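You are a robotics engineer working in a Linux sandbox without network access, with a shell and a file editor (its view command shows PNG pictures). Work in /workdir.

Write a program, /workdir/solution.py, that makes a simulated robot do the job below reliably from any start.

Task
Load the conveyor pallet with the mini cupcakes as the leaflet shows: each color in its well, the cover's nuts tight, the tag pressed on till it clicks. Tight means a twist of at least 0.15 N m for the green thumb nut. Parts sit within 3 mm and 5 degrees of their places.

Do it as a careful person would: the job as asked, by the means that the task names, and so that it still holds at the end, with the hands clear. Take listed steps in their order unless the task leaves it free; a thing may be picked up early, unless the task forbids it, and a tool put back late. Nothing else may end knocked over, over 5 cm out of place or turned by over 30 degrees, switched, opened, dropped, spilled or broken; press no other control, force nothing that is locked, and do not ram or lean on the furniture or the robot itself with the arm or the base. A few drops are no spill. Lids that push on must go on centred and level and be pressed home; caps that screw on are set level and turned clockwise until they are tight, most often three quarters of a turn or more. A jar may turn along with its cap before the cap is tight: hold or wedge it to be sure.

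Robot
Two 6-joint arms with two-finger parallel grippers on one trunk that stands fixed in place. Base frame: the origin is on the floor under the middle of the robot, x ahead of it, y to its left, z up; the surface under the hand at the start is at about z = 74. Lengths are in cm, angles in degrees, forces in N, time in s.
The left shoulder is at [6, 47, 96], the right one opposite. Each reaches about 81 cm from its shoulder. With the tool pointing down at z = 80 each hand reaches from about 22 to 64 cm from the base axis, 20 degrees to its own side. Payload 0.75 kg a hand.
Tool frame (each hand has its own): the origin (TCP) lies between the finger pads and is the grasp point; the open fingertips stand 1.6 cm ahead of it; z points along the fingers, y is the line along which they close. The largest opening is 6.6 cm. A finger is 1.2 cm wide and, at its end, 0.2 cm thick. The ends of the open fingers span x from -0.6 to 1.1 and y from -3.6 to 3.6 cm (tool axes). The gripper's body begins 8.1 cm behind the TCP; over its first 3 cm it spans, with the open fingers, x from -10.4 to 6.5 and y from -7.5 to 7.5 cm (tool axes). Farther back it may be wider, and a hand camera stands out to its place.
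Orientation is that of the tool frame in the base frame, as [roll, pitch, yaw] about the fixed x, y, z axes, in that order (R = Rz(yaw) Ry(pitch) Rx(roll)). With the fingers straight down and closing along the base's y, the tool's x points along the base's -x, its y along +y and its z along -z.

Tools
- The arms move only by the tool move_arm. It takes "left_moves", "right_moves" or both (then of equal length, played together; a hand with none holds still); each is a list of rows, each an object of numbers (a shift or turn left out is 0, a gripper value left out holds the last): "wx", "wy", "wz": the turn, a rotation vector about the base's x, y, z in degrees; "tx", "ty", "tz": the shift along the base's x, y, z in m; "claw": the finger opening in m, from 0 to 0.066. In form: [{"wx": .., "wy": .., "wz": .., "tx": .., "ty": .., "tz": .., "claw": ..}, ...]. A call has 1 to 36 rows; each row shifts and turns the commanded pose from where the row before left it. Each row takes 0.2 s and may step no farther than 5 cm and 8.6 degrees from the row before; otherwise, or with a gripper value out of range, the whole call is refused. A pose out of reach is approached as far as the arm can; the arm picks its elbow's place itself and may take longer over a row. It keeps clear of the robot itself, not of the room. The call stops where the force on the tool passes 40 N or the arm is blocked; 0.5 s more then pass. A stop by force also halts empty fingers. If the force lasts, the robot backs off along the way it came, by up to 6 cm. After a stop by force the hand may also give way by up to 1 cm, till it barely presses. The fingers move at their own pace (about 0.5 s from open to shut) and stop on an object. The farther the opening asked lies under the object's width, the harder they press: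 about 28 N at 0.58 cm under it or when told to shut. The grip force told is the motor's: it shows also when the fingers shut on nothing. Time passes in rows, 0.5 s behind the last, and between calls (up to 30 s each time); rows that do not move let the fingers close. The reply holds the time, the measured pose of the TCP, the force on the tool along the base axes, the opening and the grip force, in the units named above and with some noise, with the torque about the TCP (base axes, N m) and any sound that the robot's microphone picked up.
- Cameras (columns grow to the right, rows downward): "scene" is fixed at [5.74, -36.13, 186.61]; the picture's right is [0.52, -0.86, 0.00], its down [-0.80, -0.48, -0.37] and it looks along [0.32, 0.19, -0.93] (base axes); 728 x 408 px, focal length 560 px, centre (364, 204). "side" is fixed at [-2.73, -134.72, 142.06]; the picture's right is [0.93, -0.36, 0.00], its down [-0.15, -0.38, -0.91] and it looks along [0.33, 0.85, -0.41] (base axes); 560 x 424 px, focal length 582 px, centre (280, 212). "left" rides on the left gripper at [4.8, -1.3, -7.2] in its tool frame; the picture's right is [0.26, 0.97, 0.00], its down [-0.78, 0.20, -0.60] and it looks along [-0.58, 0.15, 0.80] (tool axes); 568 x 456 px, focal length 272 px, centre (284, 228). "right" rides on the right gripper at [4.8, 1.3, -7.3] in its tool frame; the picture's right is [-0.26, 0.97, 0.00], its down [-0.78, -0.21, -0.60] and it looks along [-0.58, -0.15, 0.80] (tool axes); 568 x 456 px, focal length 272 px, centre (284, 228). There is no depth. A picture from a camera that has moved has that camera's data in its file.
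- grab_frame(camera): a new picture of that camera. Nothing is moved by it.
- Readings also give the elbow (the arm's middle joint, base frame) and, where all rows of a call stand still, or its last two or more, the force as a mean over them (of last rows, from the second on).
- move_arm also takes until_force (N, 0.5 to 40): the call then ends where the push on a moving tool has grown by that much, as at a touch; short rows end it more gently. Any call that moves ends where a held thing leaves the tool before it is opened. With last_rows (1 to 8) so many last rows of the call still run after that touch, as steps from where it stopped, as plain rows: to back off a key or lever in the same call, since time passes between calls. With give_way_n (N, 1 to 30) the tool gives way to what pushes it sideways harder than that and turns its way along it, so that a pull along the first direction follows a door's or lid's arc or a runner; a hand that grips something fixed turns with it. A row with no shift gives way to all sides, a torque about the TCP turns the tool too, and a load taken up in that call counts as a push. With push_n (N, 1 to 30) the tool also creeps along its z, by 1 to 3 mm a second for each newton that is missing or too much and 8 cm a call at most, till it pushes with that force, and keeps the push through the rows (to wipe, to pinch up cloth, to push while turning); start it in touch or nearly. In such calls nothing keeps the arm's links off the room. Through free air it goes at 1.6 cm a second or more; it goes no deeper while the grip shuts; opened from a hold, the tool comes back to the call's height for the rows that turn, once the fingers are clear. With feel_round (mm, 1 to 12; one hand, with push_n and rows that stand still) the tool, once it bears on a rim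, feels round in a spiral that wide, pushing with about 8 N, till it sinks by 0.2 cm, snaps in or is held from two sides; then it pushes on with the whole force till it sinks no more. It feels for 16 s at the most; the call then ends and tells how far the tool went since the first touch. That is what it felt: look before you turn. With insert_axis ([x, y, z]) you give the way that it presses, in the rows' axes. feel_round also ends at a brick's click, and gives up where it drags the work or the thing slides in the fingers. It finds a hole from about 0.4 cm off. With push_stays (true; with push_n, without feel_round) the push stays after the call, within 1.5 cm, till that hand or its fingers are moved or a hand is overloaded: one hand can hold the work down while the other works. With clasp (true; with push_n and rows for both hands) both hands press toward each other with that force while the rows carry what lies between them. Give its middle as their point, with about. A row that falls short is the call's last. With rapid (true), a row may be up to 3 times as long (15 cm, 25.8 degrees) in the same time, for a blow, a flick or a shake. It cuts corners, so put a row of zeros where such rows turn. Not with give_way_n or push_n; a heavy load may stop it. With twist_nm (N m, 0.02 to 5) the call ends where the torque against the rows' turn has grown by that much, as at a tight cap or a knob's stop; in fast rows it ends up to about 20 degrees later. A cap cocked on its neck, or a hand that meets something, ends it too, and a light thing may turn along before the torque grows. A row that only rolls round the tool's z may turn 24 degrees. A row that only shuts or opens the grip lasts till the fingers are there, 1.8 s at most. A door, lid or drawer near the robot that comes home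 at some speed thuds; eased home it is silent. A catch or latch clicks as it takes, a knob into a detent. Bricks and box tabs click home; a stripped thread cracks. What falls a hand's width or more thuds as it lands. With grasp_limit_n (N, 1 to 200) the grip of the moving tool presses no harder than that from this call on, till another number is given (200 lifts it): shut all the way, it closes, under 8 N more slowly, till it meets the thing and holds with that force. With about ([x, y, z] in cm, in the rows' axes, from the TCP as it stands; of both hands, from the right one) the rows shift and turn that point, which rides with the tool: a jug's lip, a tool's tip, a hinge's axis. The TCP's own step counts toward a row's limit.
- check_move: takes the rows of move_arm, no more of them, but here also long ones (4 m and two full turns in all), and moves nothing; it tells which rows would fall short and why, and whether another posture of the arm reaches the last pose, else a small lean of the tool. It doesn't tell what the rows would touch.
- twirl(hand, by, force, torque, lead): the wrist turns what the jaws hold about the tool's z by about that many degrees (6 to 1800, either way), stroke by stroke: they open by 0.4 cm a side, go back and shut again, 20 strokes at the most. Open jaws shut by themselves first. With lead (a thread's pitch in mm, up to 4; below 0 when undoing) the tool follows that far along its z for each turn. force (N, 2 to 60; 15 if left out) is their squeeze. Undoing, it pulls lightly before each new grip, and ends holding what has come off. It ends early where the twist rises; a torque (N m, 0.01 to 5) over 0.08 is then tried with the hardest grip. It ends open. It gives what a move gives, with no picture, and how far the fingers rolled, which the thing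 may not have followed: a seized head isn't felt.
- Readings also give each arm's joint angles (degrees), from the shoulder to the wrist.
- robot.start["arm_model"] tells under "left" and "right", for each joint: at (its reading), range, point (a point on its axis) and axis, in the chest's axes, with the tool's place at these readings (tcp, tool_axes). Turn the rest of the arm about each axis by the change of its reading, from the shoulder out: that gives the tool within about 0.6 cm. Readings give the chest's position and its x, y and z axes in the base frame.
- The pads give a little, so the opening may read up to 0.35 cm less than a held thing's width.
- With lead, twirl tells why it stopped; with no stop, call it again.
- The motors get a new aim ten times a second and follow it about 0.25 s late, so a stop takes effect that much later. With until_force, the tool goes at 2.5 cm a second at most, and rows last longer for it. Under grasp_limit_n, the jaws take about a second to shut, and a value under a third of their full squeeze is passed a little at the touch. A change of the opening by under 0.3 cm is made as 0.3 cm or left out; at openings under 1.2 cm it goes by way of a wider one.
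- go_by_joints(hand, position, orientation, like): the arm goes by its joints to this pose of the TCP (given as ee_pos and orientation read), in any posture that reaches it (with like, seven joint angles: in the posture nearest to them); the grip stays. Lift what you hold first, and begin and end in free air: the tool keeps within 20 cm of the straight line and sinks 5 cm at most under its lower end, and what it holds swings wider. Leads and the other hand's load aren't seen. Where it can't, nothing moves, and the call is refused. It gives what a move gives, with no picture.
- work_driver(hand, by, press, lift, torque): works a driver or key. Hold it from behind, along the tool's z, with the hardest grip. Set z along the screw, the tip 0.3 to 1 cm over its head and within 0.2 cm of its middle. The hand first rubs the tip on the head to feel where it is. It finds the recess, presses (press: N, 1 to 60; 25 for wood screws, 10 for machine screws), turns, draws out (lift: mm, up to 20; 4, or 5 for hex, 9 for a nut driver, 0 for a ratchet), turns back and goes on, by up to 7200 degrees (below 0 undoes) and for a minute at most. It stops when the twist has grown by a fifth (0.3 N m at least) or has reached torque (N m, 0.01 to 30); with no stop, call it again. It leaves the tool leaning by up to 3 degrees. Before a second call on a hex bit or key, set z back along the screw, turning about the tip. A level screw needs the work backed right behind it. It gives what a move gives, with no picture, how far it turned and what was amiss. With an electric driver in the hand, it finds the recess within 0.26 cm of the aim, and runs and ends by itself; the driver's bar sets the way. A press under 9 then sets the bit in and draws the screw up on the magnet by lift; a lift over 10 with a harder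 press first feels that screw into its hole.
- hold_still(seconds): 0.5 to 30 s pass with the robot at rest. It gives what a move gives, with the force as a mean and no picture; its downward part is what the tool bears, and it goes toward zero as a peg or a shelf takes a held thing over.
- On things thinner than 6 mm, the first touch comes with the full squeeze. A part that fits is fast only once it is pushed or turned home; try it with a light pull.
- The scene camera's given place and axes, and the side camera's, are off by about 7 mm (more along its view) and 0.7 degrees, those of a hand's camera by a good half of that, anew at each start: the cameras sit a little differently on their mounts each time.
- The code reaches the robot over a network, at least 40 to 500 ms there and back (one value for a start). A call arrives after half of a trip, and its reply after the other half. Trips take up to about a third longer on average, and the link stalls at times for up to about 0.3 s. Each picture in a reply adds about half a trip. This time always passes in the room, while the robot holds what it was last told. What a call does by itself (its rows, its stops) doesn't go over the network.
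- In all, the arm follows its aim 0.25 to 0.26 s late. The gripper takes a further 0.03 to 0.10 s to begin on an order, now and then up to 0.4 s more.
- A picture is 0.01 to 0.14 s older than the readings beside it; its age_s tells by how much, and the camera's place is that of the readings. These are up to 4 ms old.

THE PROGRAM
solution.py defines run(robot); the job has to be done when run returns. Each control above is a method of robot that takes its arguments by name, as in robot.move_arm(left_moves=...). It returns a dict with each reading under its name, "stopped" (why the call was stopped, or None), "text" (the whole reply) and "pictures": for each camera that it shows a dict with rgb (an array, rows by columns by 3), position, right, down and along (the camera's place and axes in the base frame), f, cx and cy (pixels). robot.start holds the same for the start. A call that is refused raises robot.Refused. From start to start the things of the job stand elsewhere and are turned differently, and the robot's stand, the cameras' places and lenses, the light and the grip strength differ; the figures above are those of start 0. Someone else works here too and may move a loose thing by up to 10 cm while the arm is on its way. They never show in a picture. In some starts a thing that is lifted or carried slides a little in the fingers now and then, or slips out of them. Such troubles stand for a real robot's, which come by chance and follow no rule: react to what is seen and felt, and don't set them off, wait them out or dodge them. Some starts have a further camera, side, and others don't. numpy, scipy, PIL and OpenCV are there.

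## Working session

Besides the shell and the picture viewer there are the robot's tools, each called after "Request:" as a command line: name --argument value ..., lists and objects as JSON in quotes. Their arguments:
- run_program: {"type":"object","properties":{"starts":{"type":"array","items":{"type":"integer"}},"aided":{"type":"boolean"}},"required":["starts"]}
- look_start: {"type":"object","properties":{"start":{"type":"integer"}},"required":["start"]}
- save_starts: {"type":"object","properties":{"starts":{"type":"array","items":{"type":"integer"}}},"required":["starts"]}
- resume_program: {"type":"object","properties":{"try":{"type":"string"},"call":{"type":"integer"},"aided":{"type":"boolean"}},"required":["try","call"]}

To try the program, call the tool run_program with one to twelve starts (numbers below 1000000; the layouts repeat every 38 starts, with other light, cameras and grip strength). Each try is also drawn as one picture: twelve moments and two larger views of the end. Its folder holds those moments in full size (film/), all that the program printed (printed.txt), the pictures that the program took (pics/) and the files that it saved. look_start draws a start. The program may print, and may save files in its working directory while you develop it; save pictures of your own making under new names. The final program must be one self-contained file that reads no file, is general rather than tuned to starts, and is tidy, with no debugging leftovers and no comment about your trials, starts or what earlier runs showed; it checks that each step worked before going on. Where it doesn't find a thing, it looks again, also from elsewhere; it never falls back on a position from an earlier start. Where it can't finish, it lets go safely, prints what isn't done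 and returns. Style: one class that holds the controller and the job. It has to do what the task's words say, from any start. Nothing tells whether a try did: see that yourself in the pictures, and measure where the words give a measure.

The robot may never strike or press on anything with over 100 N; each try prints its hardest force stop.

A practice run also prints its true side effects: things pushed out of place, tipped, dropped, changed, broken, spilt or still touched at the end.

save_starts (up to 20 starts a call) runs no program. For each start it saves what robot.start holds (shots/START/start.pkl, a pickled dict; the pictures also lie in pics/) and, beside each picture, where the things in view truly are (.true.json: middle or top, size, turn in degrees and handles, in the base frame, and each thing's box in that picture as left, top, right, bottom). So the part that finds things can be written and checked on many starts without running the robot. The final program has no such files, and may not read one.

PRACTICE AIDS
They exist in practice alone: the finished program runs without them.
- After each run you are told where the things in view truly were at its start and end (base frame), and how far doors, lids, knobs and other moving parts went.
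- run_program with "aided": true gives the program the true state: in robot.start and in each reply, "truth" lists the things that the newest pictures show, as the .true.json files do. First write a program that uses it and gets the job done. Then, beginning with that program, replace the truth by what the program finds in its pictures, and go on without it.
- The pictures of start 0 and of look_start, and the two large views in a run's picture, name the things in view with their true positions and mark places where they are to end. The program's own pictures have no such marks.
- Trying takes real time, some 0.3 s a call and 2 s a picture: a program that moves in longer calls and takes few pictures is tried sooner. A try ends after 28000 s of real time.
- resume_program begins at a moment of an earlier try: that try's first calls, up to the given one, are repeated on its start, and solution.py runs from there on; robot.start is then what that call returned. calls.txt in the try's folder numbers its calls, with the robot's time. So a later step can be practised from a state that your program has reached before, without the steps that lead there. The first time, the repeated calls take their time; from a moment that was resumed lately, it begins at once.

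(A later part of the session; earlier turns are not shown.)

Request:
run_program --starts '[2001,2002,2003,2004,2005,2006,2007,2008,2009,2010,2011,2012]'

```text
start 2001: the program ran to its end; ended at 1345 s after 596 calls; force stops 0; side effects: none; picture: runs/037_start2001/film.png
truly, at the start (base frame, cm): conveyor pallet middle [50.4, -1.3, 75.9], turned -93.0 degrees; nest plate middle [42.6, -46.1, 75.8], turned -42.0 degrees; pink mini cupcake middle [36.9, -15.3, 76.7], turned 109.0 degrees; white mini cupcake middle [36.5, 15.0, 76.7], turned -56.0 degrees; brown mini cupcake middle [34.9, 0.6, 76.7], turned -3.0 degrees; white mini cupcake middle [35.2, -7.1, 76.7], turned 54.0 degrees; brown mini cupcake middle [27.0, 12.5, 76.7], turned 151.0 degrees; pink mini cupcake middle [29.9, -15.0, 76.7], turned 0.0 degrees; clear cover middle [43.2, 38.1, 77.9], turned -43.0 degrees; green thumb nut middle [25.2, -1.1, 74.8], turned -155.0 degrees; green thumb nut middle [51.4, 18.8, 74.8], turned 143.0 degrees; orange tag middle [44.5, -22.5, 74.9], turned 59.0 degrees; cupcake pallet leaflet middle [73.7, -7.2, 87.3], turned -83.0 degrees
truly, at the end (base frame, cm): conveyor pallet middle [47.5, -2.3, 75.9], turned -94.0 degrees; nest plate middle [47.5, -2.3, 77.8], turned 86.0 degrees; pink mini cupcake middle [43.6, -8.8, 77.9], turned 101.0 degrees; white mini cupcake middle [44.5, 4.8, 77.9], turned -61.0 degrees; brown mini cupcake middle [50.4, -9.4, 77.9], turned -23.0 degrees; white mini cupcake middle [51.0, -2.5, 77.9], turned -10.0 degrees; brown mini cupcake middle [44.0, -2.0, 77.9], turned 176.0 degrees; pink mini cupcake middle [51.2, 4.2, 77.9], turned 41.0 degrees; clear cover middle [47.6, -2.3, 80.5],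 turned -94.0 degrees; green thumb nut middle [46.6, -16.0, 77.8], turned -136.0 degrees; green thumb nut middle [48.4, 11.3, 77.8], turned 35.0 degrees; orange tag middle [41.0, -15.7, 76.1], turned 113.0 degrees
The pallet is loaded.

start 2002: the program ran to its end; ended at 1184 s after 567 calls; force stops 0; side effects: none; picture: runs/037_start2002/film.png
truly, at the start (base frame, cm): conveyor pallet middle [46.5, -8.5, 75.9], turned -90.0 degrees; nest plate middle [47.0, -49.6, 75.8], turned -30.0 degrees; pink mini cupcake middle [45.2, -29.7, 76.7], turned 22.0 degrees; white mini cupcake middle [24.4, 1.7, 76.7], turned 179.0 degrees; brown mini cupcake middle [24.2, -21.0, 76.7], turned 57.0 degrees; white mini cupcake middle [30.9, -12.2, 76.7], turned 81.0 degrees; brown mini cupcake middle [32.2, 0.5, 76.7], turned -27.0 degrees; pink mini cupcake middle [33.9, -26.6, 76.7], turned 74.0 degrees; clear cover middle [51.0, 25.4, 77.9], turned 1.0 degrees; green thumb nut middle [48.2, 14.2, 74.8], turned -74.0 degrees; green thumb nut middle [58.4, 1.6, 74.8], turned -136.0 degrees; orange tag middle [59.9, -25.9, 74.9], turned 9.0 degrees; cupcake pallet leaflet middle [75.2, -6.3, 87.3], turned -92.0 degrees
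truly, at the end (base frame, cm): conveyor pallet middle [45.0, -6.5, 75.9], turned -85.0 degrees; nest plate middle [45.0, -6.6, 77.8], turned 96.0 degrees; pink mini cupcake middle [47.8, 0.6, 77.9], turned 42.0 degrees; white mini cupcake middle [41.0, -0.1, 77.9], turned 78.0 degrees; brown mini cupcake middle [49.0, -13.0, 77.9], turned 76.0 degrees; white mini cupcake middle [48.3, -6.1, 77.9], turned 25.0 degrees; brown mini cupcake middle [41.5, -6.7, 77.9], turned -53.0 degrees; pink mini cupcake middle [42.1, -13.7, 77.9], turned 93.0 degrees; clear cover middle [45.0, -6.6, 80.5], turned -84.0 degrees; green thumb nut middle [43.7, 7.1, 77.8], turned -163.0 degrees; green thumb nut middle [46.3, -20.1, 77.8], turned 12.0 degrees; orange tag middle [40.8, -20.8, 76.1], turned 43.0 degrees
The pallet is loaded.

start 2003: the program ran to its end; ended at 1705 s after 725 calls; force stops 0; side effects: none; picture: runs/037_start2003/film.png
truly, at the start (base frame, cm): conveyor pallet middle [51.5, 1.5, 75.9], turned -90.0 degrees; nest plate middle [45.2, -39.5, 75.8], turned 26.0 degrees; pink mini cupcake middle [34.6, -10.1, 76.7], turned 97.0 degrees; white mini cupcake middle [30.8, 16.8, 76.7], turned -77.0 degrees; brown mini cupcake middle [38.5, 16.7, 76.7], turned 101.0 degrees; white mini cupcake middle [32.5, 5.2, 76.7], turned 61.0 degrees; brown mini cupcake middle [58.4, 28.9, 76.7], turned -88.0 degrees; pink mini cupcake middle [39.3, -21.0, 76.7], turned -156.0 degrees; clear cover middle [39.3, 41.5, 77.9], turned -101.0 degrees; green thumb nut middle [63.6, 15.2, 74.8], turned -82.0 degrees; green thumb nut middle [59.1, 21.7, 74.8], turned -19.0 degrees; orange tag middle [63.6, 7.4, 74.9], turned -168.0 degrees
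truly, at the end (base frame, cm): conveyor pallet middle [44.5, 1.7, 75.9], turned -87.0 degrees; nest plate middle [44.5, 1.8, 77.8], turned 93.0 degrees; pink mini cupcake middle [47.5, 8.7, 77.9], turned 54.0 degrees; white mini cupcake middle [47.7, 2.0, 77.9], turned -28.0 degrees; brown mini cupcake middle [48.0, -4.9, 77.9], turned 76.0 degrees; white mini cupcake middle [40.7, 8.3, 77.9], turned 94.0 degrees; brown mini cupcake middle [40.9, 1.7, 77.9], turned -100.0 degrees; pink mini cupcake middle [41.3, -5.2, 77.9], turned -154.0 degrees; clear cover middle [44.6, 1.7, 80.5], turned -87.0 degrees; green thumb nut middle [43.8, 15.4, 77.8], turned 160.0 degrees; green thumb nut middle [45.2, -11.9, 77.8], turned -20.0 degrees; orange tag middle [39.6, -12.3, 76.1], turned -135.0 degrees
At 443 s: the pink cupcake isn't where it should be
The pallet is loaded.

start 2004: the program ran to its end; ended at 1295 s after 604 calls; force stops 0; side effects: none; picture: runs/037_start2004/film.png
truly, at the start (base frame, cm): conveyor pallet middle [49.3, -12.3, 75.9], turned -85.0 degrees; nest plate middle [50.7, -59.9, 75.8], turned -3.0 degrees; pink mini cupcake middle [24.6, -19.9, 76.7], turned 65.0 degrees; white mini cupcake middle [33.9, 8.8, 76.7], turned 15.0 degrees; brown mini cupcake middle [33.5, -15.9, 76.7], turned 20.0 degrees; white mini cupcake middle [55.4, -41.1, 76.7], turned 165.0 degrees; brown mini cupcake middle [34.1, -5.9, 76.7], turned 143.0 degrees; pink mini cupcake middle [32.8, -40.3, 76.7], turned -9.0 degrees; clear cover middle [47.2, 24.3, 77.9], turned 8.0 degrees; green thumb nut middle [44.1, 10.4, 74.8], turned -75.0 degrees; green thumb nut middle [54.6, 11.3, 74.8], turned -131.0 degrees; orange tag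 middle [46.7, -41.4, 74.9], turned 176.0 degrees
truly, at the end (base frame, cm): conveyor pallet middle [39.3, -10.6, 75.9], turned -84.0 degrees; nest plate middle [39.3, -10.6, 77.8], turned 96.0 degrees; pink mini cupcake middle [41.9, -3.6, 77.9], turned 87.0 degrees; white mini cupcake middle [35.1, -4.1, 77.9], turned 37.0 degrees; brown mini cupcake middle [43.4, -17.1, 77.9], turned 25.0 degrees; white mini cupcake middle [42.5, -10.2, 77.9], turned 168.0 degrees; brown mini cupcake middle [35.9, -11.0, 77.9], turned 115.0 degrees; pink mini cupcake middle [36.6, -17.7, 77.9], turned 26.0 degrees; clear cover middle [39.3, -10.5, 80.5], turned -84.0 degrees; green thumb nut middle [37.8, 3.0, 77.8], turned -156.0 degrees; green thumb nut middle [40.8, -24.3, 77.8], turned 126.0 degrees; orange tag middle [35.2, -25.0, 76.1], turned -114.0 degrees
The pallet is loaded.

start 2005: the program ran to its end; ended at 1290 s after 586 calls; force stops 0; side effects: none; picture: runs/037_start2005/film.png
truly, at the start (base frame, cm): conveyor pallet middle [46.5, -9.9, 75.9], turned -89.0 degrees; nest plate middle [50.7, -50.2, 75.8], turned 175.0 degrees; pink mini cupcake middle [40.1, -34.1, 76.7], turned 71.0 degrees; white mini cupcake middle [33.5, 6.0, 76.7], turned -43.0 degrees; brown mini cupcake middle [31.8, -9.6, 76.7], turned -3.0 degrees; white mini cupcake middle [32.9, -19.0, 76.7], turned 54.0 degrees; brown mini cupcake middle [30.3, -1.9, 76.7], turned -52.0 degrees; pink mini cupcake middle [32.1, -34.4, 76.7], turned 126.0 degrees; clear cover middle [45.8, 20.5, 77.9], turned 10.0 degrees; green thumb nut middle [24.1, -6.3, 74.8], turned -93.0 degrees; green thumb nut middle [60.6, 1.0, 74.8], turned 161.0 degrees; orange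 tag middle [23.2, -12.3, 74.9], turned -82.0 degrees; cupcake pallet leaflet middle [75.6, -14.0, 87.3], turned -91.0 degrees
truly, at the end (base frame, cm): conveyor pallet middle [44.9, -6.3, 75.9], turned -82.0 degrees; nest plate middle [44.8, -6.3, 77.8], turned -82.0 degrees; pink mini cupcake middle [47.4, 0.9, 77.9], turned 98.0 degrees; white mini cupcake middle [40.6, -0.1, 77.9], turned -79.0 degrees; brown mini cupcake middle [41.3, -6.8, 77.9], turned -27.0 degrees; white mini cupcake middle [48.1, -6.0, 77.9], turned 16.0 degrees; brown mini cupcake middle [49.0, -12.7, 77.9], turned -60.0 degrees; pink mini cupcake middle [42.2, -13.6, 77.9], turned 149.0 degrees; clear cover middle [44.9, -6.3, 80.5], turned -82.0 degrees; green thumb nut middle [46.7, -19.9, 77.8], turned 169.0 degrees; green thumb nut middle [43.0, 7.3, 77.8], turned 7.0 degrees; orange tag middle [41.1, -20.7, 76.1], turned 178.0 degrees
The pallet is loaded.

start 2006: the program ran to its end; ended at 1521 s after 709 calls; force stops 0; side effects: none; picture: runs/037_start2006/film.png
truly, at the start (base frame, cm): conveyor pallet middle [52.0, -10.2, 75.9], turned -91.0 degrees; nest plate middle [39.9, -49.2, 75.8], turned -103.0 degrees; pink mini cupcake middle [37.9, -19.3, 76.7], turned 92.0 degrees; white mini cupcake middle [30.8, 3.4, 76.7], turned 39.0 degrees; brown mini cupcake middle [38.9, -4.4, 76.7], turned 4.0 degrees; white mini cupcake middle [30.8, -9.2, 76.7], turned -118.0 degrees; brown mini cupcake middle [38.5, -13.0, 76.7], turned -175.0 degrees; pink mini cupcake middle [31.4, -23.4, 76.7], turned -179.0 degrees; clear cover middle [47.5, 30.8, 77.9], turned -160.0 degrees; green thumb nut middle [35.7, 13.4, 74.8], turned 137.0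 degrees; green thumb nut middle [58.7, 14.8, 74.8], turned 14.0 degrees; orange tag middle [63.7, -13.4, 74.9], turned -76.0 degrees
truly, at the end (base frame, cm): conveyor pallet middle [43.7, -6.0, 75.9], turned -86.0 degrees; nest plate middle [43.7, -5.9, 77.8], turned -86.0 degrees; pink mini cupcake middle [40.9, -12.9, 77.9], turned 96.0 degrees; white mini cupcake middle [39.9, 0.7, 77.9], turned 58.0 degrees; brown mini cupcake middle [40.4, -6.2, 77.9], turned -50.0 degrees; white mini cupcake middle [47.0, -5.6, 77.9], turned -144.0 degrees; brown mini cupcake middle [47.5, -12.6, 77.9], turned -115.0 degrees; pink mini cupcake middle [46.7, 1.1, 77.9], turned 172.0 degrees; clear cover middle [43.8, -6.0, 80.5], turned 94.0 degrees; green thumb nut middle [42.8, 7.7, 77.8], turned 49.0 degrees; green thumb nut middle [44.6, -19.6, 77.8], turned 81.0 degrees; orange tag middle [39.1, -20.1, 76.1], turned -23.0 degrees
At 381 s: the brown cupcake isn't where it should be
The pallet is loaded.

start 2007: the program ran to its end; ended at 1475 s after 695 calls; force stops 0; side effects: none; picture: runs/037_start2007/film.png
truly, at the start (base frame, cm): conveyor pallet middle [55.3, -19.3, 75.9], turned -90.0 degrees; nest plate middle [51.5, -51.9, 75.8], turned -2.0 degrees; pink mini cupcake middle [30.5, -29.4, 76.7], turned 84.0 degrees; white mini cupcake middle [56.4, 7.3, 76.7], turned -36.0 degrees; brown mini cupcake middle [40.0, -4.6, 76.7], turned -2.0 degrees; white mini cupcake middle [31.9, -10.4, 76.7], turned 4.0 degrees; brown mini cupcake middle [44.3, 9.4, 76.7], turned 119.0 degrees; pink mini cupcake middle [42.7, -39.0, 76.7], turned 174.0 degrees; clear cover middle [53.6, 26.3, 77.9], turned 6.0 degrees; green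 thumb nut middle [28.9, -4.2, 74.8], turned -95.0 degrees; green thumb nut middle [59.8, 0.7, 74.8], turned 167.0 degrees; orange tag middle [42.4, -26.5, 74.9], turned 54.0 degrees; cupcake pallet leaflet middle [77.1, -19.3, 87.3], turned -98.0 degrees
truly, at the end (base frame, cm): conveyor pallet middle [42.1, -7.8, 75.9], turned -86.0 degrees; nest plate middle [42.2, -7.7, 77.8], turned 94.0 degrees; pink mini cupcake middle [45.0, -0.8, 77.9], turned 103.0 degrees; white mini cupcake middle [38.2, -1.3, 77.9], turned -47.0 degrees; brown mini cupcake middle [46.0, -14.5, 77.9], turned 0.0 degrees; white mini cupcake middle [45.4, -7.6, 77.9], turned -52.0 degrees; brown mini cupcake middle [38.6, -7.9, 77.9], turned 138.0 degrees; pink mini cupcake middle [39.2, -14.9, 77.9], turned -153.0 degrees; clear cover middle [42.2, -7.7, 80.5], turned -86.0 degrees; green thumb nut middle [43.2, -21.5, 77.8], turned -71.0 degrees; green thumb nut middle [41.1, 5.8, 77.8], turned 128.0 degrees; orange tag middle [37.6, -22.0, 76.1], turned 119.0 degrees
The pallet is loaded.

start 2008: the program ran to its end; ended at 1583 s after 683 calls; force stops 0; side effects: none; picture: runs/037_start2008/film.png
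truly, at the start (base frame, cm): conveyor pallet middle [53.8, -6.8, 75.9], turned -91.0 degrees; nest plate middle [52.8, -46.5, 75.8], turned 7.0 degrees; pink mini cupcake middle [35.2, -20.6, 76.7], turned -84.0 degrees; white mini cupcake middle [39.1, 9.7, 76.7], turned 164.0 degrees; brown mini cupcake middle [41.2, -10.7, 76.7], turned 11.0 degrees; white mini cupcake middle [31.4, 12.1, 76.7], turned -54.0 degrees; brown mini cupcake middle [31.8, 2.9, 76.7], turned 81.0 degrees; pink mini cupcake middle [44.8, -30.4, 76.7], turned -59.0 degrees; clear cover middle [46.4, 27.1, 77.9], turned -7.0 degrees; green thumb nut middle [34.3, -3.8, 74.8], turned -124.0 degrees; green thumb nut middle [40.1, -3.0, 74.8], turned -57.0 degrees; orange tag middle [62.0, -31.1, 74.9], turned -35.0 degrees
truly, at the end (base frame, cm): conveyor pallet middle [44.1, -3.8, 75.9], turned -86.0 degrees; nest plate middle [44.1, -3.9, 77.8], turned 94.0 degrees; pink mini cupcake middle [41.0, -10.8, 77.9], turned -82.0 degrees; white mini cupcake middle [40.4, 2.7, 77.9], turned 93.0 degrees; brown mini cupcake middle [47.9, -10.4, 77.9], turned 16.0 degrees; white mini cupcake middle [47.4, -3.8, 77.9], turned -111.0 degrees; brown mini cupcake middle [40.7, -3.9, 77.9], turned 25.0 degrees; pink mini cupcake middle [47.1, 3.0, 77.9], turned -55.0 degrees; clear cover middle [44.1, -3.9, 80.5], turned -86.0 degrees; green thumb nut middle [45.0, -17.5, 77.8], turned -105.0 degrees; green thumb nut middle [43.3, 9.9, 77.8], turned 170.0 degrees; orange tag middle [39.4, -17.9, 76.1], turned 44.0 degrees
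The pallet is loaded.

start 2009: the program ran to its end; ended at 1623 s after 722 calls; force stops 0; side effects: none; picture: runs/037_start2009/film.png
truly, at the start (base frame, cm): conveyor pallet middle [56.8, -4.8, 75.9], turned -88.0 degrees; nest plate middle [47.3, -38.0, 75.8], turned 1.0 degrees; pink mini cupcake middle [39.9, -16.2, 76.7], turned 147.0 degrees; white mini cupcake middle [39.6, 16.3, 76.7], turned 106.0 degrees; brown mini cupcake middle [38.6, -2.1, 76.7], turned 4.0 degrees; white mini cupcake middle [35.7, -9.2, 76.7], turned 88.0 degrees; brown mini cupcake middle [41.6, 5.2, 76.7], turned 0.0 degrees; pink mini cupcake middle [45.3, -26.6, 76.7], turned -100.0 degrees; clear cover middle [65.3, 36.1, 77.9], turned 14.0 degrees; green thumb nut middle [50.6, 16.6, 74.8], turned -142.0 degrees; green thumb nut middle [68.7, 20.4, 74.8], turned -9.0 degrees; orange tag middle [63.2, -26.6, 74.9], turned -13.0 degrees
truly, at the end (base frame, cm): conveyor pallet middle [45.7, -3.2, 75.9], turned -84.0 degrees; nest plate middle [45.6, -3.2, 77.8], turned 96.0 degrees; pink mini cupcake middle [48.3, 3.8, 77.9], turned 108.0 degrees; white mini cupcake middle [41.4, 3.3, 77.9], turned 111.0 degrees; brown mini cupcake middle [49.6, -9.6, 77.9], turned -5.0 degrees; white mini cupcake middle [49.1, -2.9, 77.9], turned 52.0 degrees; brown mini cupcake middle [42.3, -3.6, 77.9], turned -9.0 degrees; pink mini cupcake middle [42.9, -10.5, 77.9], turned -79.0 degrees; clear cover middle [45.7, -3.2, 80.5], turned -84.0 degrees; green thumb nut middle [44.1, 10.4, 77.8], turned 117.0 degrees; green thumb nut middle [47.2, -16.8, 77.8], turned -32.0 degrees; orange tag middle [41.7, -17.5, 76.1], turned 31.0 degrees
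At 336 s: the pallet isn't where it should be
The pallet is loaded.

start 2010: the program ran to its end; ended at 1706 s after 779 calls; force stops 0; side effects: none; picture: runs/037_start2010/film.png
truly, at the start (base frame, cm): conveyor pallet middle [59.9, -3.0, 75.9], turned -88.0 degrees; nest plate middle [51.3, -44.9, 75.8], turned -165.0 degrees; pink mini cupcake middle [42.8, -14.8, 76.7], turned 90.0 degrees; white mini cupcake middle [40.6, 22.7, 76.7], turned -70.0 degrees; brown mini cupcake middle [42.7, 0.3, 76.7], turned 10.0 degrees; white mini cupcake middle [39.9, -7.8, 76.7], turned 58.0 degrees; brown mini cupcake middle [40.5, 10.5, 76.7], turned -24.0 degrees; pink mini cupcake middle [40.4, -22.0, 76.7], turned 118.0 degrees; clear cover middle [60.4, 37.4, 77.9], turned 170.0 degrees; green thumb nut middle [63.6, 17.8, 74.8], turned -170.0 degrees; green thumb nut middle [48.8, 16.2, 74.8], turned -178.0 degrees; orange tag middle [33.1, 0.8, 74.9], turned 55.0 degrees
truly, at the end (base frame, cm): conveyor pallet middle [48.2, -3.1, 75.9], turned -86.0 degrees; nest plate middle [48.3, -3.0, 77.8], turned -86.0 degrees; pink mini cupcake middle [45.2, -10.0, 77.9], turned 94.0 degrees; white mini cupcake middle [44.5, 3.7, 77.9], turned -88.0 degrees; brown mini cupcake middle [51.9, -9.6, 77.9], turned 14.0 degrees; white mini cupcake middle [51.5, -2.9, 77.9], turned 1.0 degrees; brown mini cupcake middle [44.9, -3.1, 77.9], turned -2.0 degrees; pink mini cupcake middle [51.2, 3.9, 77.9], turned 150.0 degrees; clear cover middle [48.3, -3.0, 80.5], turned 94.0 degrees; green thumb nut middle [49.1, -16.7, 77.8], turned -179.0 degrees; green thumb nut middle [47.3, 10.6, 77.8], turned 108.0 degrees; orange tag middle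 [43.5, -17.2, 76.1], turned 104.0 degrees
At 756 s: the cover doesn't go on
The pallet is loaded.

start 2011: the program ran to its end; ended at 1500 s after 704 calls; force stops 0; side effects: none; picture: runs/037_start2011/film.png
truly, at the start (base frame, cm): conveyor pallet middle [56.5, -13.5, 75.9], turned -90.0 degrees; nest plate middle [54.7, -55.9, 75.8], turned 17.0 degrees; pink mini cupcake middle [37.1, -34.9, 76.7], turned -132.0 degrees; white mini cupcake middle [47.0, 8.6, 76.7], turned -115.0 degrees; brown mini cupcake middle [39.9, -10.5, 76.7], turned 13.0 degrees; white mini cupcake middle [34.9, -20.1, 76.7], turned 42.0 degrees; brown mini cupcake middle [41.0, -2.1, 76.7], turned 59.0 degrees; pink mini cupcake middle [54.5, -39.1, 76.7], turned -9.0 degrees; clear cover middle [48.4, 23.3, 77.9], turned -1.0 degrees; green thumb nut middle [44.5, -23.3, 74.8], turned -90.0 degrees; green thumb nut middle [34.3, -1.0, 74.8], turned -145.0 degrees; orange tag middle [64.2, -34.3, 74.9], turned 107.0 degrees; cupcake pallet leaflet middle [82.8, -17.1, 87.3], turned -90.0 degrees
truly, at the end (base frame, cm): conveyor pallet middle [46.5, -5.0, 75.9], turned -85.0 degrees; nest plate middle [46.5, -5.1, 77.8], turned 96.0 degrees; pink mini cupcake middle [43.7, -12.2, 77.9], turned -97.0 degrees; white mini cupcake middle [42.3, 1.3, 77.9], turned -65.0 degrees; brown mini cupcake middle [50.5, -11.6, 77.9], turned 19.0 degrees; white mini cupcake middle [49.8, -4.7, 77.9], turned 4.0 degrees; brown mini cupcake middle [43.0, -5.3, 77.9], turned 34.0 degrees; pink mini cupcake middle [49.2, 2.0, 77.9], turned 26.0 degrees; clear cover middle [46.5, -5.1, 80.5], turned -84.0 degrees; green thumb nut middle [47.8, -18.7, 77.8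], turned -68.0 degrees; green thumb nut middle [45.2, 8.6, 77.8], turned 79.0 degrees; orange tag middle [42.2, -19.3, 76.1], turned -173.0 degrees
At 652 s: the cover isn't where it should be
The pallet is loaded.

start 2012: the program ran to its end; ended at 1331 s after 619 calls; force stops 0; side effects: none; picture: runs/037_start2012/film.png
truly, at the start (base frame, cm): conveyor pallet middle [46.5, 6.5, 75.9], turned -90.0 degrees; nest plate middle [46.5, -32.0, 75.8], turned -22.0 degrees; pink mini cupcake middle [31.5, -6.3, 76.7], turned -163.0 degrees; white mini cupcake middle [35.1, 26.5, 76.7], turned -85.0 degrees; brown mini cupcake middle [28.5, 9.2, 76.7], turned 11.0 degrees; white mini cupcake middle [27.3, 2.5, 76.7], turned -88.0 degrees; brown mini cupcake middle [32.2, 18.2, 76.7], turned -53.0 degrees; pink mini cupcake middle [34.9, -15.1, 76.7], turned 148.0 degrees; clear cover middle [43.5, 40.4, 77.9], turned -8.0 degrees; green thumb nut middle [58.1, 5.6, 74.8], turned 95.0 degrees; green thumb nut middle [59.4, 26.5, 74.8], turned 93.0 degrees; orange tag middle [26.4, -16.1, 74.9], turned -63.0 degrees
truly, at the end (base frame, cm): conveyor pallet middle [43.8, -1.4, 75.9], turned -89.0 degrees; nest plate middle [43.8, -1.3, 77.8], turned 91.0 degrees; pink mini cupcake middle [47.0, 5.5, 77.9], turned -148.0 degrees; white mini cupcake middle [40.3, 5.4, 77.9], turned -98.0 degrees; brown mini cupcake middle [47.3, -8.2, 77.9], turned -19.0 degrees; white mini cupcake middle [47.1, -1.3, 77.9], turned -149.0 degrees; brown mini cupcake middle [40.4, -1.4, 77.9], turned -38.0 degrees; pink mini cupcake middle [40.6, -8.0, 77.9], turned 148.0 degrees; clear cover middle [43.8, -1.3, 80.5], turned -89.0 degrees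; green thumb nut middle [43.6, 12.3, 77.8], turned -35.0 degrees; green thumb nut middle [44.0, -15.1, 77.8], turned 2.0 degrees; orange tag middle [38.4, -15.3, 76.1], turned -32.0 degrees
The pallet is loaded.
```

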